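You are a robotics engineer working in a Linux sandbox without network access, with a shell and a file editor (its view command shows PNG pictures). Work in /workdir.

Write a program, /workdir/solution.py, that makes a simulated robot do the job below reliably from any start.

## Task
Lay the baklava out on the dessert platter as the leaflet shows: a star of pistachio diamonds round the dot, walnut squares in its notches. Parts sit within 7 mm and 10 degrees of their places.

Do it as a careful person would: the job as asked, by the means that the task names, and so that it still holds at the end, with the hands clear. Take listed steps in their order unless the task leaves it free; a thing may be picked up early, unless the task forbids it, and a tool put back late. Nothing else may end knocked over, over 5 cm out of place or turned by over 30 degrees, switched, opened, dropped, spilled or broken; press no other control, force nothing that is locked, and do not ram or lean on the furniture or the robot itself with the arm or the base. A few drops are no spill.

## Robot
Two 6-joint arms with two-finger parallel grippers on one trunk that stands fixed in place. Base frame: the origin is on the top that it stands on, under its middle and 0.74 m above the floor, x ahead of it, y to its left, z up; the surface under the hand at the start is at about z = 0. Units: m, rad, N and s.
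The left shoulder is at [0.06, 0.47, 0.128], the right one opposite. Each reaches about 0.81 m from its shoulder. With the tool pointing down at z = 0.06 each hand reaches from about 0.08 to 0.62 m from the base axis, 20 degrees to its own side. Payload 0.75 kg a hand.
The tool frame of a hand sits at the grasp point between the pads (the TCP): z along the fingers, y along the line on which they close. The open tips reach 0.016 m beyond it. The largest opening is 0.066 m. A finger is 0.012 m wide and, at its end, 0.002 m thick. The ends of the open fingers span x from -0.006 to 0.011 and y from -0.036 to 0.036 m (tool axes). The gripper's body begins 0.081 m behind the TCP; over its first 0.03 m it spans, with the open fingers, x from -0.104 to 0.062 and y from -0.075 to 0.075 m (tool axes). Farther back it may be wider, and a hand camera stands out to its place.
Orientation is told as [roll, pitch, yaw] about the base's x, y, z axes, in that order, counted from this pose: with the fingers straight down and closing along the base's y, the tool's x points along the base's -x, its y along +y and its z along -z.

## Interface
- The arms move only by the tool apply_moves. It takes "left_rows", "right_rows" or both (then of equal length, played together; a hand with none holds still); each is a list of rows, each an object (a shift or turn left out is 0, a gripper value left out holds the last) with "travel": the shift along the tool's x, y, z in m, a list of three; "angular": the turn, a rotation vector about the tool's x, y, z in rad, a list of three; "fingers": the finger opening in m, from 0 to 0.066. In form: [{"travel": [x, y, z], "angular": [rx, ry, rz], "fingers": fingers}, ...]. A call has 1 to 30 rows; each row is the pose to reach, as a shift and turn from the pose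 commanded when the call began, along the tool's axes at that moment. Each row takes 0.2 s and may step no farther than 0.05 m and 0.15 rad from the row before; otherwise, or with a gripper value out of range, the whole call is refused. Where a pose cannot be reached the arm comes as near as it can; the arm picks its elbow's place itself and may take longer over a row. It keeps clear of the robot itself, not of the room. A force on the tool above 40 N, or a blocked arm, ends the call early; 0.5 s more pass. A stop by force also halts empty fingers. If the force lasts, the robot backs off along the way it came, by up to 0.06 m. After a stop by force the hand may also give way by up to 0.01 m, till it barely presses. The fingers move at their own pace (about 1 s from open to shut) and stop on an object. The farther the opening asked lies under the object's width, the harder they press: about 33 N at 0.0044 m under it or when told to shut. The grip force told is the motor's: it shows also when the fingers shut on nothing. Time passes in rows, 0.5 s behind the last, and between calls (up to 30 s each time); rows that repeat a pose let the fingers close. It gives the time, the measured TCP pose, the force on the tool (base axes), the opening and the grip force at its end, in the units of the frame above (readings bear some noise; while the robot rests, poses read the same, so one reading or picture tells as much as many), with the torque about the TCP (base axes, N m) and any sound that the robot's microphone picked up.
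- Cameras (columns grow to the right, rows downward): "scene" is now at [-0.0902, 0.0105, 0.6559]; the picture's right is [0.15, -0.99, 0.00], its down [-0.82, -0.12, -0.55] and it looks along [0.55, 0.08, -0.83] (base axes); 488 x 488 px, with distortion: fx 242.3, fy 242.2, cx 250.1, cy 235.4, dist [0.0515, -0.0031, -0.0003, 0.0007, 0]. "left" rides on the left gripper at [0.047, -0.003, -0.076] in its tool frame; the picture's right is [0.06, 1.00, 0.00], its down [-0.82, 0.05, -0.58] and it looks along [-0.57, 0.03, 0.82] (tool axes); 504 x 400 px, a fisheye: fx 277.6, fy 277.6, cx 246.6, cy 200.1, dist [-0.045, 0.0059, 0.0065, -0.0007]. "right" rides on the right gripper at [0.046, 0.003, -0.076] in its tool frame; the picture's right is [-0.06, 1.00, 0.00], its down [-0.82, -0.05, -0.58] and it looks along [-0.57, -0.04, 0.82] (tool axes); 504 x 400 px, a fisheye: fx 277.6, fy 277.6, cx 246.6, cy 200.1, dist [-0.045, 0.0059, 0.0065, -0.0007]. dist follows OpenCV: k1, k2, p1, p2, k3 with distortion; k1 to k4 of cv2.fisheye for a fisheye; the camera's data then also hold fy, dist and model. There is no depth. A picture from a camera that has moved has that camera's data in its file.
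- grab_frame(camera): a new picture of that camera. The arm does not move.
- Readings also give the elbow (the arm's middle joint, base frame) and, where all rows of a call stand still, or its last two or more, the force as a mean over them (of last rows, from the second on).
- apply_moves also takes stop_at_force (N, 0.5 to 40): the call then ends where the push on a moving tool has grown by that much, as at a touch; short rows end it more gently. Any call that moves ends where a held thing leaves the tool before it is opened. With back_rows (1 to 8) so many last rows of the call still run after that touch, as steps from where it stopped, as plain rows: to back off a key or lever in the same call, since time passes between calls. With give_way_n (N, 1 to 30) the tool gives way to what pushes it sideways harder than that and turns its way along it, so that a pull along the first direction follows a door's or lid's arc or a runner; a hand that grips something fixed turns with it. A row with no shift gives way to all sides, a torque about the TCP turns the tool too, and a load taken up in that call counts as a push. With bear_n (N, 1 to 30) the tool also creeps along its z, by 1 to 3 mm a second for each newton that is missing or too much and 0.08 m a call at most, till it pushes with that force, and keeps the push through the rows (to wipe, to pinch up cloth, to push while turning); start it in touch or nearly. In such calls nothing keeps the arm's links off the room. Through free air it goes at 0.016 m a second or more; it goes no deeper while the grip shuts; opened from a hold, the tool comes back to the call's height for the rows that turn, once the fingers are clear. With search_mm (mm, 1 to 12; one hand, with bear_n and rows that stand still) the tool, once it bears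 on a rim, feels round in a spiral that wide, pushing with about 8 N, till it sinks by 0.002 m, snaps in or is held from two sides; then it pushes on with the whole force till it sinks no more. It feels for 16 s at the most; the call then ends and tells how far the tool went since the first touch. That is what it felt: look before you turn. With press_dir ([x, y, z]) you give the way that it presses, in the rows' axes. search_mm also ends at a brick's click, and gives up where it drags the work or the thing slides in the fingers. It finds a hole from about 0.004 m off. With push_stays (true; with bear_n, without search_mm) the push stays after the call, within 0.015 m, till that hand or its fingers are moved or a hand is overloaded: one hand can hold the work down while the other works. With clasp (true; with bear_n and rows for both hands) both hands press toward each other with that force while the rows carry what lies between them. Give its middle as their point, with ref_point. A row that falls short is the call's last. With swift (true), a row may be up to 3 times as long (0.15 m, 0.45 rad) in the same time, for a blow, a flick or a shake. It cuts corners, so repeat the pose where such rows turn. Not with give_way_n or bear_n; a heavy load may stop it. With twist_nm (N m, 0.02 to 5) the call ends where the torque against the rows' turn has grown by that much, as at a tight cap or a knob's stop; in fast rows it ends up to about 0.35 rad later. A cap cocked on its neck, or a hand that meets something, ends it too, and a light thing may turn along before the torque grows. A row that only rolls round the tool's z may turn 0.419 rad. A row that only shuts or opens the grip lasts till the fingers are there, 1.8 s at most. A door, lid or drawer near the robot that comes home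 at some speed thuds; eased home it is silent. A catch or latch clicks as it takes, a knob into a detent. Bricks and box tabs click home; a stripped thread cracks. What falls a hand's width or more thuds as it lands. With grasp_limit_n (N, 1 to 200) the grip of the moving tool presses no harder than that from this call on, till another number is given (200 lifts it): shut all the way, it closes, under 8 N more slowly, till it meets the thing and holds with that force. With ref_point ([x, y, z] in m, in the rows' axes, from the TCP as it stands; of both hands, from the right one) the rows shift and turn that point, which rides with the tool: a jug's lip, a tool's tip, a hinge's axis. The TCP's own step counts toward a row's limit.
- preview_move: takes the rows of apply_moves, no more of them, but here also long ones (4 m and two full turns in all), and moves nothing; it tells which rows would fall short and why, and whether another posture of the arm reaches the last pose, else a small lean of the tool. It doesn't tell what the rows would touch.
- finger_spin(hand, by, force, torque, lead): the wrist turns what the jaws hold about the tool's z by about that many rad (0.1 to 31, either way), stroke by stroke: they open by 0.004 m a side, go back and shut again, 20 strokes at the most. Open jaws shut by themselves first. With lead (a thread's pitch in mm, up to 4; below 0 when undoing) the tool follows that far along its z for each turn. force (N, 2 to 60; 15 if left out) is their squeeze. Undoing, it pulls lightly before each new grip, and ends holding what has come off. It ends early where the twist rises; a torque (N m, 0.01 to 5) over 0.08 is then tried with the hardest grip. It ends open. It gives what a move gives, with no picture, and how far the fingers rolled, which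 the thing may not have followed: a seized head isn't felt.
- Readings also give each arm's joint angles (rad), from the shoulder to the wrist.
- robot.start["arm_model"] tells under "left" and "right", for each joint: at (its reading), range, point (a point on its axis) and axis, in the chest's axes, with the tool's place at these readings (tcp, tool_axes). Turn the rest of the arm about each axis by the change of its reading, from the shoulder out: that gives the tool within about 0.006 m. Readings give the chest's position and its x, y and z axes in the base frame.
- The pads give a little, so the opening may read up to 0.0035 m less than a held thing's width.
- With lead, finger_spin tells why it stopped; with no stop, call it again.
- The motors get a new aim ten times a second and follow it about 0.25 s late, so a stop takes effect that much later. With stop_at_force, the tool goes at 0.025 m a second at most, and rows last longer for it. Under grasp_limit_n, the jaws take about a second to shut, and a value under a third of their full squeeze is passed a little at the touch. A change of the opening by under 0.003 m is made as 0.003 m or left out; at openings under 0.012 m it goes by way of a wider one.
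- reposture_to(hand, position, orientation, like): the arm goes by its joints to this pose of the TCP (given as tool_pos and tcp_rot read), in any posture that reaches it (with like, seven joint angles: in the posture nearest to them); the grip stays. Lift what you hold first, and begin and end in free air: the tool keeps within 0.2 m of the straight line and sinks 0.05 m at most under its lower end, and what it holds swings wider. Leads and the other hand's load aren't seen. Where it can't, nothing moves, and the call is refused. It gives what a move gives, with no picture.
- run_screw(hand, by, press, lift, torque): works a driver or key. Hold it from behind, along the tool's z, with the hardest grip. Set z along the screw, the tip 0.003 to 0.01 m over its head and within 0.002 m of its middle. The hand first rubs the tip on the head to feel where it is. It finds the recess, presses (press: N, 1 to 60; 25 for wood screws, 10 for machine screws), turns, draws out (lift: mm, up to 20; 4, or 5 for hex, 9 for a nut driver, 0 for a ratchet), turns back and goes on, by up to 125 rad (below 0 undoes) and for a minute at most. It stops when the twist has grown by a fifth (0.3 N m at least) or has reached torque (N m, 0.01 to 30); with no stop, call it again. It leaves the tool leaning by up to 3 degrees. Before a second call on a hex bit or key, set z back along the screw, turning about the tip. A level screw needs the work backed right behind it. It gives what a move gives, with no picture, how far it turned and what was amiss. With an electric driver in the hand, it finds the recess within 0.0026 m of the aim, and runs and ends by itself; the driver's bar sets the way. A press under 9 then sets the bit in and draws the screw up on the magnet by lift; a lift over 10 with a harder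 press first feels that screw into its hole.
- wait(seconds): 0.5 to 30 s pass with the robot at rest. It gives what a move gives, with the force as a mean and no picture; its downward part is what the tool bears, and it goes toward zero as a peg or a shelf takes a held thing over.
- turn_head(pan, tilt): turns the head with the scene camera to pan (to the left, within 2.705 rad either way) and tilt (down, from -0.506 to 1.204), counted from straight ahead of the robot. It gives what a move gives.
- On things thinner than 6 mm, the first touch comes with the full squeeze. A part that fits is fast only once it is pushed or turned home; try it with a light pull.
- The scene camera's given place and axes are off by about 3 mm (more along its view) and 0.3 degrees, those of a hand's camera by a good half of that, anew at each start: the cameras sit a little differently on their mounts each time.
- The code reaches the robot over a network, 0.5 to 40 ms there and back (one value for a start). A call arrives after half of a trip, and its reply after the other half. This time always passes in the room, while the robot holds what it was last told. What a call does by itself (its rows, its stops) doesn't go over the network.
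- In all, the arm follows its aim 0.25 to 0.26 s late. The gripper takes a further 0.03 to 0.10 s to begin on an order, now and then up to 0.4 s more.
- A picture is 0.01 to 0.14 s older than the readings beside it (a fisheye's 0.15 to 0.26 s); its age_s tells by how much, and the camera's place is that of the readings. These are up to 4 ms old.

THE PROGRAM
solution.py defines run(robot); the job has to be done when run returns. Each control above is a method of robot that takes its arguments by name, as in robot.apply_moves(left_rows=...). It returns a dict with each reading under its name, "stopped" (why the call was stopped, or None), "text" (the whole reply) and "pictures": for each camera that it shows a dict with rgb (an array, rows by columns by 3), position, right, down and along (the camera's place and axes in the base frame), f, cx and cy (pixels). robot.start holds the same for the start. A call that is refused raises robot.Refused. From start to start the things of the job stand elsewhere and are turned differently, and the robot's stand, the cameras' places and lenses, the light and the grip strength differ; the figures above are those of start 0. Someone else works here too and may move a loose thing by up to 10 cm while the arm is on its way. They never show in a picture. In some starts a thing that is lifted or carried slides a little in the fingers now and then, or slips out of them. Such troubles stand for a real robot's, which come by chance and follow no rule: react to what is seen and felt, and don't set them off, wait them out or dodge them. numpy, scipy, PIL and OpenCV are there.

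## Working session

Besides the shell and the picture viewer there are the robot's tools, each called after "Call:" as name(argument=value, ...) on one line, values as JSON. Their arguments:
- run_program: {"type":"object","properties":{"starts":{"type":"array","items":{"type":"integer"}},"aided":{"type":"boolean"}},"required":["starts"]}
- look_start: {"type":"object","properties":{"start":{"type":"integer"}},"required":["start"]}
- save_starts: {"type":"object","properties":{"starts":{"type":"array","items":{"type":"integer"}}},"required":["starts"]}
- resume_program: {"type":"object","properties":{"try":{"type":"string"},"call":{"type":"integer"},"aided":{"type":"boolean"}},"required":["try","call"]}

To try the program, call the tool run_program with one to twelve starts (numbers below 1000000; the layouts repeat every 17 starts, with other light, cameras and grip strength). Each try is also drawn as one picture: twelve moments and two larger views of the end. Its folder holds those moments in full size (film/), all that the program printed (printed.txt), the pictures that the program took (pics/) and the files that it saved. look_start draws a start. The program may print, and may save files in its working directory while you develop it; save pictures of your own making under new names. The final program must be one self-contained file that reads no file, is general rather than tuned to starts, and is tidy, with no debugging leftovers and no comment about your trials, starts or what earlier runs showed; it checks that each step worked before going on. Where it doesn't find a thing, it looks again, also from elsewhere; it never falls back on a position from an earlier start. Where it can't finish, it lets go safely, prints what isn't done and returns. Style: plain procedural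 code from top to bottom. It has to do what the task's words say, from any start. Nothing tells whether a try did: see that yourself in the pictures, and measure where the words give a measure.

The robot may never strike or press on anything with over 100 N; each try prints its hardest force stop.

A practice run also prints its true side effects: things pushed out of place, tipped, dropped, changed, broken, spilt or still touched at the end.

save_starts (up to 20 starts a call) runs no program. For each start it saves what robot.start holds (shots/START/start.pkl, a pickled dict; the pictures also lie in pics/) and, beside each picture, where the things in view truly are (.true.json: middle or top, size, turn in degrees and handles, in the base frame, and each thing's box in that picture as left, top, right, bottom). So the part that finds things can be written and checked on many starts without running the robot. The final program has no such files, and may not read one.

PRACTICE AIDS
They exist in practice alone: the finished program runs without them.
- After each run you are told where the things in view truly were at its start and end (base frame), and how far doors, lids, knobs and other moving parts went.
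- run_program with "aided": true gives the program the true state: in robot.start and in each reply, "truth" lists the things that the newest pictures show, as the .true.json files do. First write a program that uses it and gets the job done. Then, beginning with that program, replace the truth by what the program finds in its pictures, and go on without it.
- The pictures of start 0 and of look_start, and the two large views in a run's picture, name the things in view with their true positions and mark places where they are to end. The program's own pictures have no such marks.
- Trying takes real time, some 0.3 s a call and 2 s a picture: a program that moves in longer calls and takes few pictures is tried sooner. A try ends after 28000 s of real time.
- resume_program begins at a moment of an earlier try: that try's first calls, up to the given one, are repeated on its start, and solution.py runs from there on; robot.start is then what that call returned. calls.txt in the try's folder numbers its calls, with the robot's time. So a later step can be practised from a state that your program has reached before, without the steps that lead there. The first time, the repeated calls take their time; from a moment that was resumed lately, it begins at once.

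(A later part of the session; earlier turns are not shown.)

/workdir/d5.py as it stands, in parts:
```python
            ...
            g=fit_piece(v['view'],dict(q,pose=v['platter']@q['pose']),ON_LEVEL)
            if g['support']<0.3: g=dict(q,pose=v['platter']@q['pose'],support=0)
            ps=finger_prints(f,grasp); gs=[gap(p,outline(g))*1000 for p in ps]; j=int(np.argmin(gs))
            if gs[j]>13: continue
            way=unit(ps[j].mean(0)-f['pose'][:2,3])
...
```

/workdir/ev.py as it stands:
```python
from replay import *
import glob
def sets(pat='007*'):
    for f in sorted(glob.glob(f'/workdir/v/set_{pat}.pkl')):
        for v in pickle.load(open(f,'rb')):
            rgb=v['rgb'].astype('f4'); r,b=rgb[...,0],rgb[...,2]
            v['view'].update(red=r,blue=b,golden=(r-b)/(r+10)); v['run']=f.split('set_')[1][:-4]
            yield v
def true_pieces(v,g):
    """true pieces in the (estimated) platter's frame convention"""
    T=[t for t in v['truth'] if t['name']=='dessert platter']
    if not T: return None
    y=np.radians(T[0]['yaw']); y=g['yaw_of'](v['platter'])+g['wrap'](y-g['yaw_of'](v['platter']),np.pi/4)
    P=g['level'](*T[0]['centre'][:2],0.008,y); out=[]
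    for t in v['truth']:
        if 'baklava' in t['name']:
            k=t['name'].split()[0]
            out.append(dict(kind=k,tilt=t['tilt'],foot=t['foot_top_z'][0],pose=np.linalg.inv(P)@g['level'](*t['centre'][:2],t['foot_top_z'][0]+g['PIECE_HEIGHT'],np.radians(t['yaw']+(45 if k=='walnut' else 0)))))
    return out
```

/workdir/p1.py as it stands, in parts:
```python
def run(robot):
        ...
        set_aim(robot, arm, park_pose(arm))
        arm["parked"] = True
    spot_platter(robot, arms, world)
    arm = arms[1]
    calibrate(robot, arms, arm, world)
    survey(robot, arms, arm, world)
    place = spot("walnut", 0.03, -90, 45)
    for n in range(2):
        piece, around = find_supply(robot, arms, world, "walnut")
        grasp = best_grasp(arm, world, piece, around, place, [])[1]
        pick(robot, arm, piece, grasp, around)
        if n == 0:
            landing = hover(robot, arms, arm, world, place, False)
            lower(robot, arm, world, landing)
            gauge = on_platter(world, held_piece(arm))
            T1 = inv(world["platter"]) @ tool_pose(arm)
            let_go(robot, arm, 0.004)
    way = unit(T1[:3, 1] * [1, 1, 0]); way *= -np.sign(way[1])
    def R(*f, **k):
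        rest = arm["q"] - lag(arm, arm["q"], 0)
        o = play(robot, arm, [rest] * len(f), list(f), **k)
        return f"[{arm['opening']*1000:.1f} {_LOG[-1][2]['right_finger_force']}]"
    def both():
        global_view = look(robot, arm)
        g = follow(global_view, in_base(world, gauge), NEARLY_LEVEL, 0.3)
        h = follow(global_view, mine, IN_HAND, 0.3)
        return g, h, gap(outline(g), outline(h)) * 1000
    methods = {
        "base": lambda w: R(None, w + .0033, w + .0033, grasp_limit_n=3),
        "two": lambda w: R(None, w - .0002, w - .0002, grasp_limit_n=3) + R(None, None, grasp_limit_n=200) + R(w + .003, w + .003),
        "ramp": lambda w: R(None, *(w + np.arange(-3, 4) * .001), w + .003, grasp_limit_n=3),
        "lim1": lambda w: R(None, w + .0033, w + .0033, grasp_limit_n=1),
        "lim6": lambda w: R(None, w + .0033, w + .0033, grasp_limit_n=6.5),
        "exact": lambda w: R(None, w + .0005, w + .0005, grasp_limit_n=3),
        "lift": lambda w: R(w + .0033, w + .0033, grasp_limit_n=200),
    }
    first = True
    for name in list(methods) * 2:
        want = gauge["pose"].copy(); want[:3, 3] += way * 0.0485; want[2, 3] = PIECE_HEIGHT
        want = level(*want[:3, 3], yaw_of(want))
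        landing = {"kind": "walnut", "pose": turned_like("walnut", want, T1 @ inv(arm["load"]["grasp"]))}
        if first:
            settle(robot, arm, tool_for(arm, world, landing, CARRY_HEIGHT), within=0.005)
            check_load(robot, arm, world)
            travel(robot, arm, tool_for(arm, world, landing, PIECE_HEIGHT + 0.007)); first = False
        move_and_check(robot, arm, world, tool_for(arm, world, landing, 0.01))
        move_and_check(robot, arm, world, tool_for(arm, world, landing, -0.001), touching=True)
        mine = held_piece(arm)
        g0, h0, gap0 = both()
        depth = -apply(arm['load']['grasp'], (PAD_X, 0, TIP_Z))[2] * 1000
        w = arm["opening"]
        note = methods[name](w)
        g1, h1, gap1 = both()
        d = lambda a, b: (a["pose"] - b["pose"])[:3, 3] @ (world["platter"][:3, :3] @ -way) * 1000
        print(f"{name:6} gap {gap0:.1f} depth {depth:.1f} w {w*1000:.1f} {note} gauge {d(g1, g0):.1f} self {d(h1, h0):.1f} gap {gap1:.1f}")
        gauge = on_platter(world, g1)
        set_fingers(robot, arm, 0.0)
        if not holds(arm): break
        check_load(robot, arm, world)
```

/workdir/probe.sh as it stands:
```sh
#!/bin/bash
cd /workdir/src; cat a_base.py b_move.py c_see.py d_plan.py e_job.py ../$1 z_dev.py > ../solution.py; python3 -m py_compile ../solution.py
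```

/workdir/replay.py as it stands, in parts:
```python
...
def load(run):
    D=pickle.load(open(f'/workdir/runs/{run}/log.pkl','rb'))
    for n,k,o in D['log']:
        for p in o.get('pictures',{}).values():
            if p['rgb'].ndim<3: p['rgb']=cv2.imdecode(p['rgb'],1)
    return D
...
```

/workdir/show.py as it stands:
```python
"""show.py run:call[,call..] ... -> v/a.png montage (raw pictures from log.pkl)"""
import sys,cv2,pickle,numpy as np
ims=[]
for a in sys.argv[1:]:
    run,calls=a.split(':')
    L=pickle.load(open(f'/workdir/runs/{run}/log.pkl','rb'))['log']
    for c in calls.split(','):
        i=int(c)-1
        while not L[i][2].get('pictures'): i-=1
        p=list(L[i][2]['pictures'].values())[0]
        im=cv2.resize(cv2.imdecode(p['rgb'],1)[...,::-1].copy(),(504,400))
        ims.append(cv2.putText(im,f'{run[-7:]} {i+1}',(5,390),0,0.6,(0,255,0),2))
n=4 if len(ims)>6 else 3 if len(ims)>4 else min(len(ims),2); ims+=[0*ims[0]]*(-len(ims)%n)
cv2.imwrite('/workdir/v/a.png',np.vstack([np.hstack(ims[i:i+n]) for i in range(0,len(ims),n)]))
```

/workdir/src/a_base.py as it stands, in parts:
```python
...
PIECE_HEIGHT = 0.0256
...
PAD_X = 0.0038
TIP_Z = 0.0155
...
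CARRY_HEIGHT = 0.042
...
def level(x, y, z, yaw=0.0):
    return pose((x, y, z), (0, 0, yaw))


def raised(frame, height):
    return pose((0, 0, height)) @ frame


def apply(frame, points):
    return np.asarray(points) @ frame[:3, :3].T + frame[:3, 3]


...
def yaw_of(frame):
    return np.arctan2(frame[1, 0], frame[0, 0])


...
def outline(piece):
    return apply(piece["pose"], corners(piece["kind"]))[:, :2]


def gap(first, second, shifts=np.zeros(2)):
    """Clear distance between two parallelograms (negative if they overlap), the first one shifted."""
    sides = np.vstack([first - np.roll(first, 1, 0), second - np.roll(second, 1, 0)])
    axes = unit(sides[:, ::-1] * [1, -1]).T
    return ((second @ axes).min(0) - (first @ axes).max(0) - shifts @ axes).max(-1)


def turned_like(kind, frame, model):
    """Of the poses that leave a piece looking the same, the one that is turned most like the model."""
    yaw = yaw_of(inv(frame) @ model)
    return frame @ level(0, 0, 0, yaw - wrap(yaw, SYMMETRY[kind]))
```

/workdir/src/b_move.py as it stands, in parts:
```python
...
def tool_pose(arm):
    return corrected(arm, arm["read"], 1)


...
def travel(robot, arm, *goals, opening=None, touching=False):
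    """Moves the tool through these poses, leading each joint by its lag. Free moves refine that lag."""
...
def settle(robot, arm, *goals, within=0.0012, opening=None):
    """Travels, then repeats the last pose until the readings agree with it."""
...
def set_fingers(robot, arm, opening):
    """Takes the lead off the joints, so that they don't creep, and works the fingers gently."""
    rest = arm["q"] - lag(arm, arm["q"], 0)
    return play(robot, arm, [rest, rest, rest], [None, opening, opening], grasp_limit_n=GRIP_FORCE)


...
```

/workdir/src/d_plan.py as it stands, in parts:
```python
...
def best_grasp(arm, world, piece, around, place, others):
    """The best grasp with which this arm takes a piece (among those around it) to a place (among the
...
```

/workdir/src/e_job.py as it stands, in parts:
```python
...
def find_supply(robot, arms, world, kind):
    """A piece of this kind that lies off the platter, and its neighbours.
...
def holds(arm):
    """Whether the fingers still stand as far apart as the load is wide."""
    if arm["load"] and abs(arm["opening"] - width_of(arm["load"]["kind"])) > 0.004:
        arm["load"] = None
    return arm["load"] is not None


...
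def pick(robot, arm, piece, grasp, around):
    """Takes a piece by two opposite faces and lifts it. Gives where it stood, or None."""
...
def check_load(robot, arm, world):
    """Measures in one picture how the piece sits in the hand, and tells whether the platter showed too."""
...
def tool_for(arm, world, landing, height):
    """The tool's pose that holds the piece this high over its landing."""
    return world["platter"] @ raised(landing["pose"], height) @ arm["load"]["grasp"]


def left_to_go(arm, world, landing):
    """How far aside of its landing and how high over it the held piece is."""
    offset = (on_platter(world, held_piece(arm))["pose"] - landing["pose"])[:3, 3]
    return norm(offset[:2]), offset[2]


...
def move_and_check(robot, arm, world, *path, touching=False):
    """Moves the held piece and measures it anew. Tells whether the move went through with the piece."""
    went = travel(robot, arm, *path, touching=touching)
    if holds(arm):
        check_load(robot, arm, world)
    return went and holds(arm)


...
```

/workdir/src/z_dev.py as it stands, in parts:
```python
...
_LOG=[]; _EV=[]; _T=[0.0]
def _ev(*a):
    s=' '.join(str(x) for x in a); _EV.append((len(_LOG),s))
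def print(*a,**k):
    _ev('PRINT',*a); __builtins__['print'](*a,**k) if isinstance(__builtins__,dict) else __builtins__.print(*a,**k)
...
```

Call:
run_program(starts=[1,16], aided=true)

```text
start 1: the program ran to its end; ended at 154 s after 167 calls; force stops 0; side effects: baklava square is still touched; picture: runs/010_start1/film.png
truly, at the start (base frame, m): dessert platter middle [0.292, -0.044, 0.008], turned 89.0 degrees; pistachio baklava middle [0.212, 0.322, 0.018], turned -93.0 degrees; pistachio baklava middle [0.202, 0.217, 0.018], turned -95.0 degrees; pistachio baklava middle [0.283, 0.319, 0.018], turned -98.0 degrees; pistachio baklava middle [0.278, 0.209, 0.018], turned -96.0 degrees; pistachio baklava middle [0.36, 0.314, 0.018], turned -90.0 degrees; pistachio baklava middle [0.351, 0.205, 0.018], turned -94.0 degrees; pistachio baklava middle [0.43, 0.309, 0.018], turned -93.0 degrees; pistachio baklava middle [0.427, 0.203, 0.018], turned -98.0 degrees; walnut baklava middle [0.239, -0.304, 0.018], turned -96.0 degrees; walnut baklava middle [0.235, -0.387, 0.018], turned -98.0 degrees; walnut baklava middle [0.31, -0.308, 0.018], turned -93.0 degrees; walnut baklava middle [0.306, -0.389, 0.018], turned -95.0 degrees; walnut baklava middle [0.385, -0.312, 0.018], turned -97.0 degrees; walnut baklava middle [0.381, -0.394, 0.018], turned -90.0 degrees; walnut baklava middle [0.459, -0.314, 0.018], turned -90.0 degrees
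truly, at the end (base frame, m): dessert platter middle [0.292, -0.044, 0.008], turned 89.0 degrees; pistachio baklava middle [0.212, 0.322, 0.018], turned -93.0 degrees; pistachio baklava middle [0.202, 0.217, 0.018], turned -95.0 degrees; pistachio baklava middle [0.283, 0.319, 0.018], turned -98.0 degrees; pistachio baklava middle [0.278, 0.209, 0.018], turned -96.0 degrees; pistachio baklava middle [0.36, 0.314, 0.018], turned -90.0 degrees; pistachio baklava middle [0.351, 0.205, 0.018], turned -94.0 degrees; pistachio baklava middle [0.43, 0.309, 0.018], turned -93.0 degrees; pistachio baklava middle [0.427, 0.203, 0.018], turned -98.0 degrees; walnut baklava middle [0.244, -0.077, 0.022], turned -87.0 degrees; walnut baklava middle [0.235, -0.387, 0.018], turned -98.0 degrees; walnut baklava middle [0.295, -0.075, 0.022], turned 2.0 degrees; walnut baklava middle [0.306, -0.389, 0.018], turned -95.0 degrees; walnut baklava middle [0.385, -0.312, 0.018], turned -97.0 degrees; walnut baklava middle [0.381, -0.394, 0.018], turned -90.0 degrees; walnut baklava middle [0.459, -0.314, 0.018], turned -90.0 degrees
base   gap 6.0 depth 6.4 w 41.6 [44.6 0.0] gauge 0.4 self 0.4 gap 5.8
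two    gap 5.9 depth 6.2 w 41.6 [41.6 2.0][41.6 3.0][44.6 0.1] gauge 0.4 self -0.9 gap 7.1
ramp   gap 4.9 depth 6.5 w 41.6 [44.6 0.1] gauge -0.4 self -0.2 gap 4.6
lim1   gap 5.9 depth 6.0 w 41.6 [44.2 0.1] gauge 2.4 self 0.3 gap 8.5
lim6   gap 5.2 depth 5.9 w 41.6 [45.2 0.0] gauge 2.9 self -0.3 gap 8.8
exact  gap 4.4 depth 5.8 w 41.8 [41.8 2.8] gauge 0.4 self -0.1 gap 4.8
lift   gap 6.2 depth 6.0 w 41.8 [44.8 0.1] gauge -0.3 self 0.1 gap 5.6
base   gap 8.0 depth 5.7 w 42.0 [45.0 0.0] gauge -1.7 self -0.0 gap 6.3
two    gap 6.5 depth 5.6 w 42.0 [42.0 1.9][42.0 2.6][45.2 0.1] gauge 0.1 self 0.0 gap 6.6
ramp   gap 6.1 depth 5.5 w 42.2 [45.2 0.0] gauge 1.0 self -0.4 gap 7.9
lim1   gap 4.0 depth 5.6 w 42.2 [45.2 0.1] gauge 1.1 self 0.1 gap 5.0
lim6   gap 7.1 depth 4.9 w 42.4 [45.2 0.0] gauge -1.9 self 0.2 gap 5.2
exact  gap 6.1 depth 5.9 w 42.4 [42.4 2.7] gauge -0.1 self 0.1 gap 6.1
lift   gap 5.6 depth 5.4 w 42.4 [45.6 0.1] gauge 0.4 self 0.1 gap 5.7
calls 167 pics 84 sim 154.2 cpu 25 stops []
n=0 blobs [] yaw -0.9

start 16: the program ran to its end; ended at 52 s after 31 calls; force stops 0; side effects: none; picture: runs/010_start16/film.png
truly, at the start (base frame, m): dessert platter middle [0.341, -0.053, 0.008], turned -88.0 degrees; pistachio baklava middle [0.185, 0.309, 0.018], turned -92.0 degrees; pistachio baklava middle [0.178, 0.204, 0.018], turned -93.0 degrees; pistachio baklava middle [0.255, 0.308, 0.018], turned -96.0 degrees; pistachio baklava middle [0.254, 0.198, 0.018], turned -95.0 degrees; pistachio baklava middle [0.333, 0.305, 0.018], turned -88.0 degrees; pistachio baklava middle [0.327, 0.196, 0.018], turned -92.0 degrees; pistachio baklava middle [0.403, 0.302, 0.018], turned -91.0 degrees; pistachio baklava middle [0.403, 0.196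, 0.018], turned -96.0 degrees; walnut baklava middle [0.277, -0.287, 0.018], turned -102.0 degrees; walnut baklava middle [0.264, -0.37, 0.018], turned -104.0 degrees; walnut baklava middle [0.347, -0.299, 0.018], turned -99.0 degrees; walnut baklava middle [0.334, -0.379, 0.018], turned -101.0 degrees; walnut baklava middle [0.421, -0.312, 0.018], turned -103.0 degrees; walnut baklava middle [0.408, -0.393, 0.018], turned -96.0 degrees; walnut baklava middle [0.494, -0.322, 0.018], turned -96.0 degrees
truly, at the end (base frame, m): dessert platter middle [0.341, -0.053, 0.008], turned -88.0 degrees; pistachio baklava middle [0.185, 0.309, 0.018], turned -92.0 degrees; pistachio baklava middle [0.178, 0.204, 0.018], turned -93.0 degrees; pistachio baklava middle [0.255, 0.308, 0.018], turned -96.0 degrees; pistachio baklava middle [0.254, 0.198, 0.018], turned -95.0 degrees; pistachio baklava middle [0.333, 0.305, 0.018], turned -88.0 degrees; pistachio baklava middle [0.327, 0.196, 0.018], turned -92.0 degrees; pistachio baklava middle [0.403, 0.302, 0.018], turned -91.0 degrees; pistachio baklava middle [0.403, 0.196, 0.018], turned -96.0 degrees; walnut baklava middle [0.342, -0.085, 0.022], turned -87.0 degrees; walnut baklava middle [0.264, -0.37, 0.018], turned -104.0 degrees; walnut baklava middle [0.277, -0.281, 0.018], turned -95.0 degrees; walnut baklava middle [0.334, -0.379, 0.018], turned -101.0 degrees; walnut baklava middle [0.421, -0.312, 0.018], turned -103.0 degrees; walnut baklava middle [0.408, -0.393, 0.018], turned -96.0 degrees; walnut baklava middle [0.494, -0.322, 0.018], turned -96.0 degrees
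Traceback (most recent call last):
  File "solution.py", line 1334, in run
    try: _run(_Proxy(robot))
         ~~~~^^^^^^^^^^^^^^^
  File "solution.py", line 1259, in run
    landing = {"kind": "walnut", "pose": turned_like("walnut", want, T1 @ inv(arm["load"]["grasp"]))}
                                                                              ~~~~~~~~~~~^^^^^^^^^
TypeError: 'NoneType' object is not subscriptable

calls 31 pics 12 sim 52.4 cpu 8 stops []
n=0 blobs [] yaw 3.2
```

```bash
cd /workdir && cat > d6.py <<'E'
import pickle,sys,numpy as np
for run in sys.argv[1:]:
    L=pickle.load(open(f'runs/{run}/log.pkl','rb'))['log']
    prev=None
    for i,(n,k,o) in enumerate(L):
        T=o.get('truth') or []
        P=[t for t in T if t['name']=='dessert platter']
        if not P: continue
        W=sorted([[round(c*1000) for c in t['centre']] for t in T if 'baklava' in t['name'] and np.hypot(*(np.array(t['centre'])-P[0]['centre'])[:2])<0.13])
        if n=='apply_moves' and len(W)==2:
            r=k.get('right_rows') or k['left_rows']
            if 'grasp_limit_n' in k or r[-1].get('fingers'): print(i+1,[round(x['fingers']*1000,1) for x in r if 'fingers' in x][-2:],k.get('grasp_limit_n'),o['right_width'],prev,'->',W if W!=prev else '',o['time_s'])
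        if len(W)==2: prev=W
E
python3 d6.py 010_start1 | grep -v '0.0, 0.0'; python3 show.py 010_start1:37,41,43,50; tail -n 12 runs/010_start16/events.txt | cut -c1-170
```

```text
43 [44.9, 44.9] 3 0.0446 [[243, -77, 22], [291, -76, 22]] ->  65.3
52 [41.4, 41.4] 3 0.0416 [[242, -78, 22], [291, -76, 22]] -> [[241, -79, 22], [291, -76, 22]] 71.4
53 [] 200 0.0416 [[241, -79, 22], [291, -76, 22]] ->  72.3
54 [44.6, 44.6] None 0.0446 [[241, -79, 22], [291, -76, 22]] ->  73.2
63 [44.6, 44.6] 3 0.0446 [[243, -78, 22], [291, -76, 22]] ->  80.7
72 [44.9, 44.9] 1 0.0442 [[242, -78, 22], [291, -76, 22]] -> [[242, -78, 22], [293, -76, 22]] 88.1
81 [44.9, 44.9] 6.5 0.0452 [[244, -77, 22], [293, -76, 22]] -> [[244, -77, 22], [295, -75, 22]] 95.0
90 [42.3, 42.3] 3 0.0418 [[247, -76, 22], [295, -75, 22]] ->  101.1
99 [45.1, 45.1] 200 0.0448 [[246, -77, 22], [295, -75, 22]] ->  107.0
108 [45.3, 45.3] 3 0.045 [[245, -76, 22], [295, -75, 22]] ->  113.2
117 [41.8, 41.8] 3 0.042 [[245, -78, 22], [295, -75, 22]] ->  119.3
118 [] 200 0.042 [[245, -78, 22], [295, -75, 22]] ->  120.2
119 [45.0, 45.0] None 0.0452 [[245, -78, 22], [295, -75, 22]] ->  121.1
128 [45.2, 45.2] 3 0.0452 [[245, -78, 22], [295, -75, 22]] ->  128.5
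137 [45.5, 45.5] 1 0.0452 [[247, -76, 22], [295, -75, 22]] ->  134.6
146 [45.7, 45.7] 6.5 0.0452 [[245, -77, 22], [295, -75, 22]] -> [[246, -77, 22], [295, -75, 22]] 140.8
155 [42.9, 42.9] 3 0.0424 [[245, -76, 22], [295, -75, 22]] ->  146.9
164 [45.7, 45.7] 200 0.0456 [[245, -77, 22], [295, -75, 22]] ->  152.7
30 follow None
31 travel right True goal [353.0, -296.6, 119.2] err [-0.7, -0.3, -0.5] rot [-0.1, -0.1, 0.0] w 0.057 t 52.4
31 pick False
31 PRINT Traceback (most recent call last):
  File "solution.py", line 1334, in run
    try: _run(_Proxy(robot))
         ~~~~^^^^^^^^^^^^^^^
  File "solution.py", line 1259, in run
    landing = {"kind": "walnut", "pose": turned_like("walnut", want, T1 @ inv(arm["load"]["grasp"]))}
                                                                              ~~~~~~~~~~~^^^^^^^^^
TypeError: 'NoneType' object is not subscriptable
```

View /workdir/v/a.png

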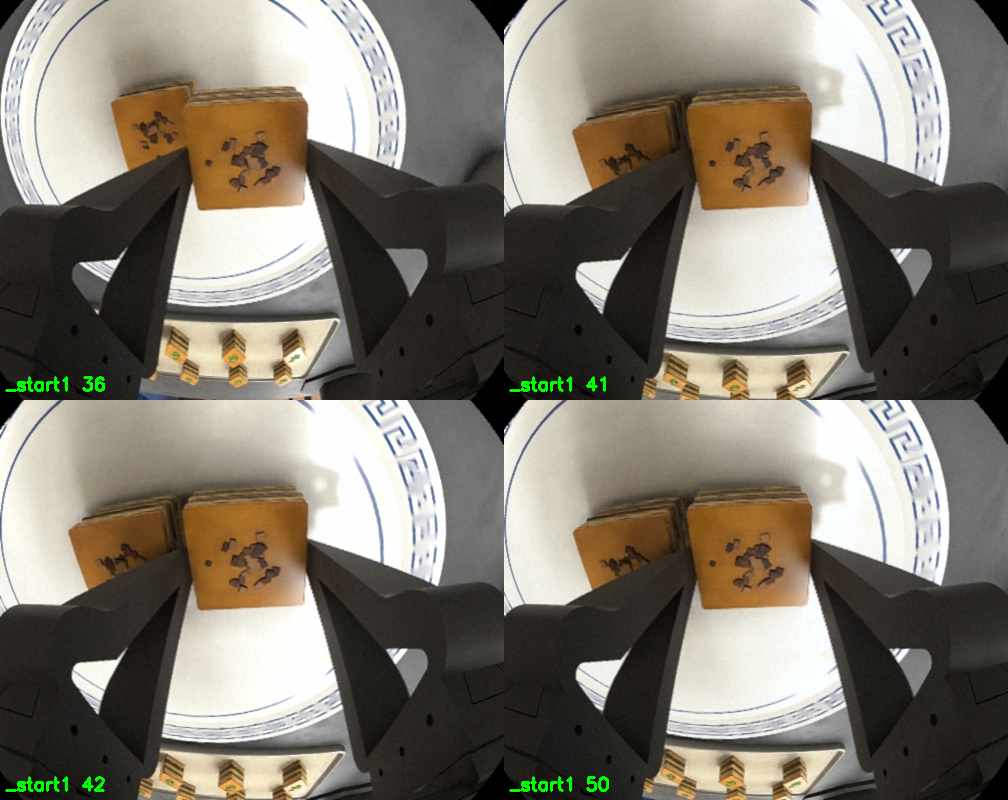

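```bash
cd /workdir && sed -e "s/if g\['support'\]<0.3: g=/g=/" -e "s/ps=finger_prints(f,grasp)/f=dict(f,pose=turned_like(t['kind'],v['platter']@t['pose'],f['pose'])); ps=finger_prints(f,grasp)/" -e "s/if gs\[j\]>13: continue/if gs[j]>13 or depth-high<4.5: continue/" d5.py > d7.py && python3 d7.py '008*' | grep '^1' | cut -c3-200
```

```text
p gap  1.1 depth 6.0 high  3.5 open 1.5 sink -0.2 side -0.3 | push  0.0 (0.0, 0.0) self  0.0 lean   2 roll -1.4 1 395 r
p gap  1.4 depth 7.3 high  1.5 open 1.6 sink  0.0 side  0.6 | push  0.0 (0.0, 0.0) self  0.0 lean   1 roll -0.0 1 219 l
p gap  2.1 depth 6.5 high  1.9 open 1.4 sink  0.0 side -0.2 | push  0.4 (1.0, 1.0) self  0.0 lean   1 roll -0.5 5 168 l
p gap  2.6 depth 7.3 high  1.7 open 1.5 sink  0.7 side -0.1 | push  1.7 (2.2, 2.2) self  0.0 lean   1 roll -0.4 16 272 l
p gap  3.7 depth 6.3 high  1.4 open 1.4 sink  0.0 side  0.4 | push  0.0 (0.0, 0.0) self  0.0 lean   0 roll -0.7 1 176 r
p gap  4.0 depth 5.8 high  3.2 open 1.4 sink  0.1 side  0.4 | push  0.0 (0.0, 0.0) self  0.0 lean   3 roll -1.0 5 467 l
p gap  4.0 depth 8.3 high  1.1 open 1.5 sink  0.1 side -0.3 | push  0.0 (0.0, 0.0) self  0.0 lean   1 roll -0.6 16 166 r
p gap  4.2 depth 5.8 high  2.3 open 1.5 sink  0.0 side  0.2 | push  5.2 (5.4, 5.4) self  0.0 lean   1 roll  2.3 0 211 l
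p gap  4.5 depth 7.3 high  1.2 open 1.5 sink  0.2 side -1.0 | push  0.0 (0.0, 0.0) self  0.0 lean   0 roll  0.4 1 200 l
p gap  4.8 depth 5.5 high  0.4 open 1.4 sink -0.1 side  0.5 | push  0.0 (0.0, 0.0) self  0.9 lean  -0 roll -0.6 5 360 l
p gap  4.8 depth 7.3 high  1.2 open 1.5 sink  0.2 side  1.0 | push  2.2 (2.2, 2.2) self  0.0 lean   0 roll -0.4 1 200 l
p gap  5.1 depth 5.6 high  1.6 open 2.5 sink  0.1 side  0.1 | push  0.0 (0.0, 0.0) self  0.0 lean   1 roll -0.8 5 414 l
p gap  5.6 depth 5.1 high  0.8 open 1.4 sink  0.2 side  0.3 | push  3.7 (4.0, 4.0) self  0.0 lean  -1 roll  0.2 0 374 l
p gap  5.7 depth 7.3 high  1.7 open 1.5 sink  0.7 side  0.1 | push  1.9 (2.0, 2.0) self  0.0 lean   1 roll  0.4 16 272 l
p gap  5.8 depth 8.3 high  1.1 open 1.5 sink  0.1 side  0.3 | push  0.9 (1.0, 1.0) self  0.0 lean   1 roll  0.6 16 166 r
p gap  6.0 depth 5.5 high  0.4 open 1.4 sink -0.1 side -0.5 | push  0.0 (0.0, 0.0) self -0.9 lean  -0 roll  0.6 5 360 l
p gap  6.0 depth 6.0 high  3.5 open 1.5 sink -0.2 side  0.3 | push  0.0 (0.0, 0.0) self  0.0 lean   2 roll  1.4 1 395 r
p gap  6.2 depth 6.5 high  1.9 open 1.4 sink  0.0 side  0.2 | push  2.2 (2.2, 2.2) self  0.0 lean   1 roll  0.5 5 168 l
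p gap  6.5 depth 6.0 high  3.5 open 1.5 sink -0.2 side -0.3 | push  0.0 (0.0, 0.0) self  0.0 lean   2 roll -1.4 1 395 r
p gap  6.5 depth 6.2 high  1.0 open 1.5 sink  0.1 side -0.0 | push  0.0 (0.0, 0.0) self  0.0 lean  -1 roll  1.1 0 152 l
p gap  6.8 depth 5.8 high  3.2 open 1.4 sink  0.1 side -0.4 | push  0.0 (0.0, 0.0) self  0.0 lean   3 roll  1.0 5 467 l
p gap  6.8 depth 6.3 high  1.6 open 1.5 sink -0.1 side  0.2 | push  0.0 (0.0, 0.0) self  0.0 lean   0 roll  0.1 1 129 r
p gap  6.9 depth 6.3 high  1.4 open 1.4 sink  0.0 side -0.4 | push  0.0 (0.0, 0.0) self  0.0 lean   0 roll  0.7 1 176 r
p gap  7.5 depth 7.1 high  1.7 open 2.0 sink  0.0 side -0.5 | push  0.0 (0.0, 0.0) self  0.0 lean  -0 roll  0.6 5 147 l
p gap  7.7 depth 5.6 high  1.6 open 2.5 sink  0.1 side -0.1 | push  0.0 (0.0, 0.0) self  0.0 lean   1 roll  0.8 5 414 l
p gap  7.7 depth 7.3 high  1.5 open 1.6 sink  0.0 side -0.6 | push  0.0 (0.0, 0.0) self  0.0 lean   1 roll  0.0 1 219 l
p gap  7.8 depth 9.2 high  1.2 open 1.5 sink -0.2 side  0.5 | push  0.0 (0.0, 0.0) self  0.0 lean   2 roll  0.8 16 219 r
p gap  8.2 depth 5.8 high  3.2 open 1.4 sink  0.1 side  0.4 | push  0.0 (0.0, 0.0) self  0.0 lean   3 roll -1.0 5 467 l
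p gap  8.2 depth 6.2 high  1.3 open 1.5 sink  0.2 side  0.9 | push  0.9 (1.0, 1.0) self  0.0 lean  -0 roll  0.2 0 131 l
p gap  8.4 depth 7.8 high  0.9 open 1.4 sink  0.0 side  0.4 | push  2.2 (2.2, 2.2) self  0.0 lean  -2 roll  0.8 5 128 l
p gap  8.5 depth 8.1 high  1.4 open 2.0 sink  2.7 side  0.2 | push  2.2 (2.2, 2.2) self  0.0 lean  -5 roll  2.0 16 250 l
p gap  8.6 depth 7.3 high  1.9 open 2.0 sink  0.0 side -0.3 | push  0.0 (0.0, 0.0) self  0.0 lean   1 roll  0.7 0 176 l
p gap  8.9 depth 5.5 high  0.4 open 1.4 sink -0.1 side  0.5 | push  0.0 (0.0, 0.0) self  0.9 lean  -0 roll -0.6 5 360 l
w gap  5.0 depth 6.4 high  0.4 open 1.5 sink  0.2 side  0.4 | push  2.2 (2.2, 2.2) self  0.4 lean   3 roll  0.8 16 339 r
w gap  5.4 depth 5.7 high -0.3 open 4.4 sink  0.0 side -0.5 | push  2.2 (2.2, 2.2) self  0.0 lean   1 roll  0.9 1 248 r
w gap  5.5 depth 7.7 high -0.0 open 1.4 sink  0.0 side  0.1 | push  4.1 (4.1, 4.1) self  1.0 lean   0 roll -0.4 0 258 l
w gap  5.6 depth 8.8 high -0.2 open 1.4 sink -0.7 side  0.7 | push  3.6 (3.6, 3.6) self  0.0 lean   2 roll -0.7 1 418 r
w gap  5.6 depth 6.1 high  0.6 open 1.5 sink -0.3 side -0.7 | push  1.9 (2.0, 2.0) self -0.3 lean   0 roll  0.1 16 362 r
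w gap  5.7 depth 6.1 high  0.5 open 1.5 sink  0.0 side  0.1 | push  0.0 (0.0, 0.0) self -0.9 lean   5 roll  0.5 1 291 r
w gap  5.9 depth 4.9 high  0.7 open 1.4 sink -0.1 side  0.1 | push  1.3 (1.4, 1.4) self  0.0 lean   1 roll  0.2 5 318 l
w gap  6.0 depth 7.1 high  0.9 open 1.4 sink -0.4 side  0.7 | push  0.9 (1.0, 1.0) self  0.9 lean   3 roll  0.0 1 338 r
w gap  6.0 depth 5.7 high  1.0 open 4.6 sink  0.4 side  0.1 | push  3.7 (4.0, 4.0) self  0.0 lean  -1 roll -0.4 0 401 r
w gap  6.0 depth 6.9 high  0.3 open 4.5 sink  0.2 side -0.0 | push  3.2 (3.2, 3.2) self  0.0 lean   1 roll  0.7 0 313 l
w gap  6.0 depth 7.2 high  0.1 open 1.4 sink  0.1 side -0.5 | push  2.2 (2.2, 2.2) self  0.0 lean   1 roll -0.8 16 292 r
w gap  6.5 depth 8.0 high  1.2 open 1.5 sink -0.2 side  0.5 | push  2.2 (2.2, 2.2) self  0.0 lean   3 roll -2.0 16 316 r
w gap  6.5 depth 6.8 high  0.3 open 2.1 sink -0.3 side  0.2 | push  2.2 (2.2, 2.2) self -0.9 lean  -7 roll  1.9 16 384 r
w gap  6.6 depth 7.2 high  0.1 open 1.3 sink -0.4 side -0.6 | push  4.5 (4.5, 4.5) self  0.0 lean   3 roll -0.0 5 251 l
w gap  6.8 depth 6.2 high  1.1 open 1.4 sink  0.1 side -0.1 | push  0.9 (1.0, 1.0) self  0.0 lean -17 roll -1.1 5 390 r
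w gap  7.4 depth 7.7 high  0.6 open 1.4 sink -0.2 side  0.3 | push  3.2 (3.2, 3.2) self  0.0 lean   2 roll -0.2 1 313 r
w gap  8.4 depth 6.4 high -0.0 open 3.0 sink  0.0 side  1.0 | push  2.2 (2.2, 2.2) self  0.0 lean   1 roll -0.2 1 269 r
w gap  8.9 depth 5.3 high  0.3 open 2.0 sink -0.2 side  0.1 | push  0.0 (0.0, 0.0) self  0.5 lean -17 roll -0.8 5 337 r
w gap 12.0 depth 7.6 high  1.1 open 4.5 sink -0.1 side  0.0 | push  0.0 (0.0, 0.0) self -0.9 lean   3 roll -0.2 0 234 r
w gap 12.3 depth 6.4 high  1.6 open 4.3 sink  0.0 side  0.1 | push  0.0 (0.0, 0.0) self  0.0 lean  -4 roll  0.4 5 436 r
w gap 12.3 depth 6.1 high  1.9 open 4.5 sink  0.0 side -0.2 | push  0.0 (0.0, 0.0) self  0.0 lean  -3 roll  0.1 5 233 r
w gap 12.9 depth 8.2 high  0.5 open 4.1 sink -0.2 side  0.0 | push  0.0 (0.0, 0.0) self  0.0 lean   2 roll -0.1 5 301 r
```

```bash
cd /workdir && python3 - <<'E'
s=open('p1.py').read()
s=s.replace('''        piece, around = find_supply(robot, arms, world, "walnut")
        grasp = best_grasp(arm, world, piece, around, place, [])[1]
        pick(robot, arm, piece, grasp, around)
''','''        while not holds(arm):
            piece, around = find_supply(robot, arms, world, "walnut")
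            grasp = best_grasp(arm, world, piece, around, place, [])[1]
            pick(robot, arm, piece, grasp, around)
''')
i=s.index('    def both():')
s=s[:i]+'''    def both():
        T = [t for t in _LOG[-1][2]["truth"] if t["name"].startswith("walnut")]
        P = np.array([t for t in _LOG[-1][2]["truth"] if t["name"] == "dessert platter"][0]["centre"])
        T = sorted((t for t in T if norm(np.array(t["centre"]) - P) < 0.135), key=lambda t: norm(np.array(t["centre"][:2]) - tool_pose(arm)[:2, 3]))
        h, g = ({"kind": "walnut", "pose": level(*(np.array(t["centre"]) - P)[:2], PIECE_HEIGHT, np.radians(t["yaw"] + 45))} for t in T)
        back = level(0, 0, 0, -yaw_of(world["platter"]))
        g["pose"], h["pose"] = back @ g["pose"], back @ h["pose"]
        return g, h, gap(outline(g), outline(h)) * 1000
    methods = {
        "base": lambda w: R(None, w + .0033, w + .0033, grasp_limit_n=3),
        "two": lambda w: R(None, w - .0002, w - .0002, grasp_limit_n=3) + R(None, None, grasp_limit_n=200) + R(w + .003, w + .003),
        "ramp": lambda w: R(None, *(w + np.arange(-3, 4) * .001), w + .003, grasp_limit_n=3),
        "two3": lambda w: R(None, w - .0002, w - .0002, grasp_limit_n=3) + R(w + .003, w + .003),
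    }
    first = True; res = {m: [] for m in methods}
    for name in list(methods) * 8:
        want = gauge["pose"].copy(); want[:3, 3] += way * 0.0485; want[2, 3] = PIECE_HEIGHT
        want = level(*want[:3, 3], yaw_of(want))
        landing = {"kind": "walnut", "pose": turned_like("walnut", want, T1 @ inv(arm["load"]["grasp"]))}
        if first:
            settle(robot, arm, tool_for(arm, world, landing, CARRY_HEIGHT), within=0.005)
            check_load(robot, arm, world)
            travel(robot, arm, tool_for(arm, world, landing, PIECE_HEIGHT + 0.007)); first = False
            move_and_check(robot, arm, world, tool_for(arm, world, landing, 0.01))
        depth = -apply(arm['load']['grasp'], (PAD_X, 0, TIP_Z))[2]
        if abs(both()[2] - 6.5) > 1.1 or abs(depth - 0.0065) > 0.001 or left_to_go(arm, world, landing)[1] > 0.003:
            move_and_check(robot, arm, world, tool_for(arm, world, landing, 0.01))
            move_and_check(robot, arm, world, tool_for(arm, world, landing, -0.001), touching=True)
        g0, h0, gap0 = both()
        depth = -apply(arm['load']['grasp'], (PAD_X, 0, TIP_Z))[2] * 1000
        w = arm["opening"]
        note = methods[name](w)
        g1, h1, gap1 = both()
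        d = lambda a, b: (a["pose"] - b["pose"])[:3, 3] @ -way * 1000
        _ev(f"{name:6} gap {gap0:.1f} depth {depth:.1f} w {w*1000:.1f} {note} gauge {d(g1, g0):.1f} self {d(h1, h0):.1f} gap {gap1:.1f}")
        res[name].append(f"{gap0:.0f}:{d(g1, g0):.0f}")
        gauge = g1
        if depth < 5.5: travel(robot, arm, raised(tool_pose(arm), -0.0015), touching=True)
        set_fingers(robot, arm, 0.0)
        if not holds(arm): break
        check_load(robot, arm, world)
    for m in res: print(m, *res[m])
'''
open('p2.py','w').write(s)
E
./probe.sh p2.py
```

```text
(no output)
```

Call:
run_program(starts=[1,16,0], aided=true)

```text
start 1: the program ran to its end; ended at 79 s after 55 calls; force stops 0; side effects: none; picture: runs/011_start1/film.png
truly, at the start (base frame, m): dessert platter middle [0.292, -0.044, 0.008], turned 89.0 degrees; pistachio baklava middle [0.212, 0.322, 0.018], turned -93.0 degrees; pistachio baklava middle [0.202, 0.217, 0.018], turned -95.0 degrees; pistachio baklava middle [0.283, 0.319, 0.018], turned -98.0 degrees; pistachio baklava middle [0.278, 0.209, 0.018], turned -96.0 degrees; pistachio baklava middle [0.36, 0.314, 0.018], turned -90.0 degrees; pistachio baklava middle [0.351, 0.205, 0.018], turned -94.0 degrees; pistachio baklava middle [0.43, 0.309, 0.018], turned -93.0 degrees; pistachio baklava middle [0.427, 0.203, 0.018], turned -98.0 degrees; walnut baklava middle [0.239, -0.304, 0.018], turned -96.0 degrees; walnut baklava middle [0.235, -0.387, 0.018], turned -98.0 degrees; walnut baklava middle [0.31, -0.308, 0.018], turned -93.0 degrees; walnut baklava middle [0.306, -0.389, 0.018], turned -95.0 degrees; walnut baklava middle [0.385, -0.312, 0.018], turned -97.0 degrees; walnut baklava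 middle [0.381, -0.394, 0.018], turned -90.0 degrees; walnut baklava middle [0.459, -0.314, 0.018], turned -90.0 degrees
truly, at the end (base frame, m): dessert platter middle [0.292, -0.044, 0.008], turned 89.0 degrees; pistachio baklava middle [0.212, 0.322, 0.018], turned -93.0 degrees; pistachio baklava middle [0.202, 0.217, 0.018], turned -95.0 degrees; pistachio baklava middle [0.283, 0.319, 0.018], turned -98.0 degrees; pistachio baklava middle [0.278, 0.209, 0.018], turned -96.0 degrees; pistachio baklava middle [0.36, 0.314, 0.018], turned -90.0 degrees; pistachio baklava middle [0.351, 0.205, 0.018], turned -94.0 degrees; pistachio baklava middle [0.43, 0.309, 0.018], turned -93.0 degrees; pistachio baklava middle [0.427, 0.203, 0.018], turned -98.0 degrees; walnut baklava middle [0.296, -0.077, 0.022], turned -91.0 degrees; walnut baklava middle [0.235, -0.387, 0.018], turned -98.0 degrees; walnut baklava middle [0.248, -0.083, 0.022], turned -2.0 degrees; walnut baklava middle [0.306, -0.389, 0.018], turned -95.0 degrees; walnut baklava middle [0.385, -0.312, 0.018], turned -97.0 degrees; walnut baklava middle [0.381, -0.394, 0.018], turned -90.0 degrees; walnut baklava middle [0.459, -0.314, 0.018], turned -90.0 degrees
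base 5:2
two 7:3
ramp
two3
calls 55 pics 20 sim 79.1 cpu 9 stops [(51, 'stopped in row 2 (right hand): the held ')]
n=0 blobs [] yaw -0.9

start 16: the program ran to its end; ended at 233 s after 212 calls; force stops 0; side effects: baklava square is still touched; picture: runs/011_start16/film.png
truly, at the start (base frame, m): dessert platter middle [0.341, -0.053, 0.008], turned -88.0 degrees; pistachio baklava middle [0.185, 0.309, 0.018], turned -92.0 degrees; pistachio baklava middle [0.178, 0.204, 0.018], turned -93.0 degrees; pistachio baklava middle [0.255, 0.308, 0.018], turned -96.0 degrees; pistachio baklava middle [0.254, 0.198, 0.018], turned -95.0 degrees; pistachio baklava middle [0.333, 0.305, 0.018], turned -88.0 degrees; pistachio baklava middle [0.327, 0.196, 0.018], turned -92.0 degrees; pistachio baklava middle [0.403, 0.302, 0.018], turned -91.0 degrees; pistachio baklava middle [0.403, 0.196, 0.018], turned -96.0 degrees; walnut baklava middle [0.277, -0.287, 0.018], turned -102.0 degrees; walnut baklava middle [0.264, -0.37, 0.018], turned -104.0 degrees; walnut baklava middle [0.347, -0.299, 0.018], turned -99.0 degrees; walnut baklava middle [0.334, -0.379, 0.018], turned -101.0 degrees; walnut baklava middle [0.421, -0.312, 0.018], turned -103.0 degrees; walnut baklava middle [0.408, -0.393, 0.018], turned -96.0 degrees; walnut baklava middle [0.494, -0.322, 0.018], turned -96.0 degrees
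truly, at the end (base frame, m): dessert platter middle [0.341, -0.053, 0.008], turned -88.0 degrees; pistachio baklava middle [0.185, 0.309, 0.018], turned -92.0 degrees; pistachio baklava middle [0.178, 0.204, 0.018], turned -93.0 degrees; pistachio baklava middle [0.255, 0.308, 0.018], turned -96.0 degrees; pistachio baklava middle [0.254, 0.198, 0.018], turned -95.0 degrees; pistachio baklava middle [0.333, 0.305, 0.018], turned -88.0 degrees; pistachio baklava middle [0.327, 0.196, 0.018], turned -92.0 degrees; pistachio baklava middle [0.403, 0.302, 0.018], turned -91.0 degrees; pistachio baklava middle [0.403, 0.196, 0.018], turned -96.0 degrees; walnut baklava middle [0.348, -0.085, 0.022], turned -89.0 degrees; walnut baklava middle [0.264, -0.37, 0.018], turned -104.0 degrees; walnut baklava middle [0.301, -0.088, 0.022], turned 0.0 degrees; walnut baklava middle [0.334, -0.379, 0.018], turned -101.0 degrees; walnut baklava middle [0.421, -0.312, 0.018], turned -103.0 degrees; walnut baklava middle [0.408, -0.393, 0.018], turned -96.0 degrees; walnut baklava middle [0.494, -0.322, 0.018], turned -96.0 degrees
base 7:0 8:0 7:0 7:0 7:0 7:0 8:0 7:0
two 6:1 8:0 7:0 7:0 7:0 7:0 8:0 7:0
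ramp 7:3 9:0 7:0 8:0 7:0 8:0 8:0 7:0
two3 8:2 7:0 7:0 7:0 7:0 8:0 7:0 6:0
calls 212 pics 71 sim 233.2 cpu 19 stops []
n=0 blobs [] yaw 3.3

start 0: the program ran to its end; ended at 280 s after 256 calls; force stops 0; side effects: baklava square is still touched; picture: runs/011_start0/film.png
truly, at the start (base frame, m): dessert platter middle [0.293, 0.056, 0.008], turned 4.0 degrees; pistachio baklava middle [0.273, 0.431, 0.018], turned -91.0 degrees; pistachio baklava middle [0.268, 0.326, 0.018], turned -92.0 degrees; pistachio baklava middle [0.344, 0.432, 0.018], turned -96.0 degrees; pistachio baklava middle [0.345, 0.322, 0.018], turned -94.0 degrees; pistachio baklava middle [0.422, 0.43, 0.018], turned -87.0 degrees; pistachio baklava middle [0.418, 0.321, 0.018], turned -91.0 degrees; pistachio baklava middle [0.492, 0.427, 0.018], turned -91.0 degrees; pistachio baklava middle [0.494, 0.321, 0.018], turned -96.0 degrees; walnut baklava middle [0.179, -0.181, 0.018], turned -101.0 degrees; walnut baklava middle [0.166, -0.263, 0.018], turned -103.0 degrees; walnut baklava middle [0.248, -0.192, 0.018], turned -98.0 degrees; walnut baklava middle [0.237, -0.272, 0.018], turned -100.0 degrees; walnut baklava middle [0.323, -0.203, 0.018], turned -102.0 degrees; walnut baklava middle [0.311, -0.284, 0.018], turned -96.0 degrees; walnut baklava middle [0.396, -0.212, 0.018], turned -96.0 degrees
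truly, at the end (base frame, m): dessert platter middle [0.293, 0.056, 0.008], turned 4.0 degrees; pistachio baklava middle [0.273, 0.431, 0.018], turned -91.0 degrees; pistachio baklava middle [0.268, 0.326, 0.018], turned -92.0 degrees; pistachio baklava middle [0.344, 0.432, 0.018], turned -96.0 degrees; pistachio baklava middle [0.345, 0.322, 0.018], turned -94.0 degrees; pistachio baklava middle [0.422, 0.43, 0.018], turned -87.0 degrees; pistachio baklava middle [0.418, 0.321, 0.018], turned -91.0 degrees; pistachio baklava middle [0.492, 0.427, 0.018], turned -91.0 degrees; pistachio baklava middle [0.494, 0.321, 0.018], turned -96.0 degrees; walnut baklava middle [0.179, -0.181, 0.018], turned -101.0 degrees; walnut baklava middle [0.166, -0.263, 0.018], turned -103.0 degrees; walnut baklava middle [0.298, 0.065, 0.022], turned 176.0 degrees; walnut baklava middle [0.237, -0.272, 0.018], turned -100.0 degrees; walnut baklava middle [0.302, 0.014, 0.022], turned 177.0 degrees; walnut baklava middle [0.311, -0.284, 0.018], turned -96.0 degrees; walnut baklava middle [0.396, -0.212, 0.018], turned -96.0 degrees
base 6:2 5:4 5:3 7:0 7:4 6:0 6:0 6:1
two 5:0 5:1 6:0 6:0 6:1 7:0 7:0 7:3
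ramp 4:2 6:3 6:0 5:2 8:0 6:1 5:0 4:2
two3 5:0 5:1 6:0 6:4 6:0 6:-0 7:0 6:2
calls 256 pics 90 sim 280.0 cpu 23 stops []
n=0 blobs [] yaw 0.6
```

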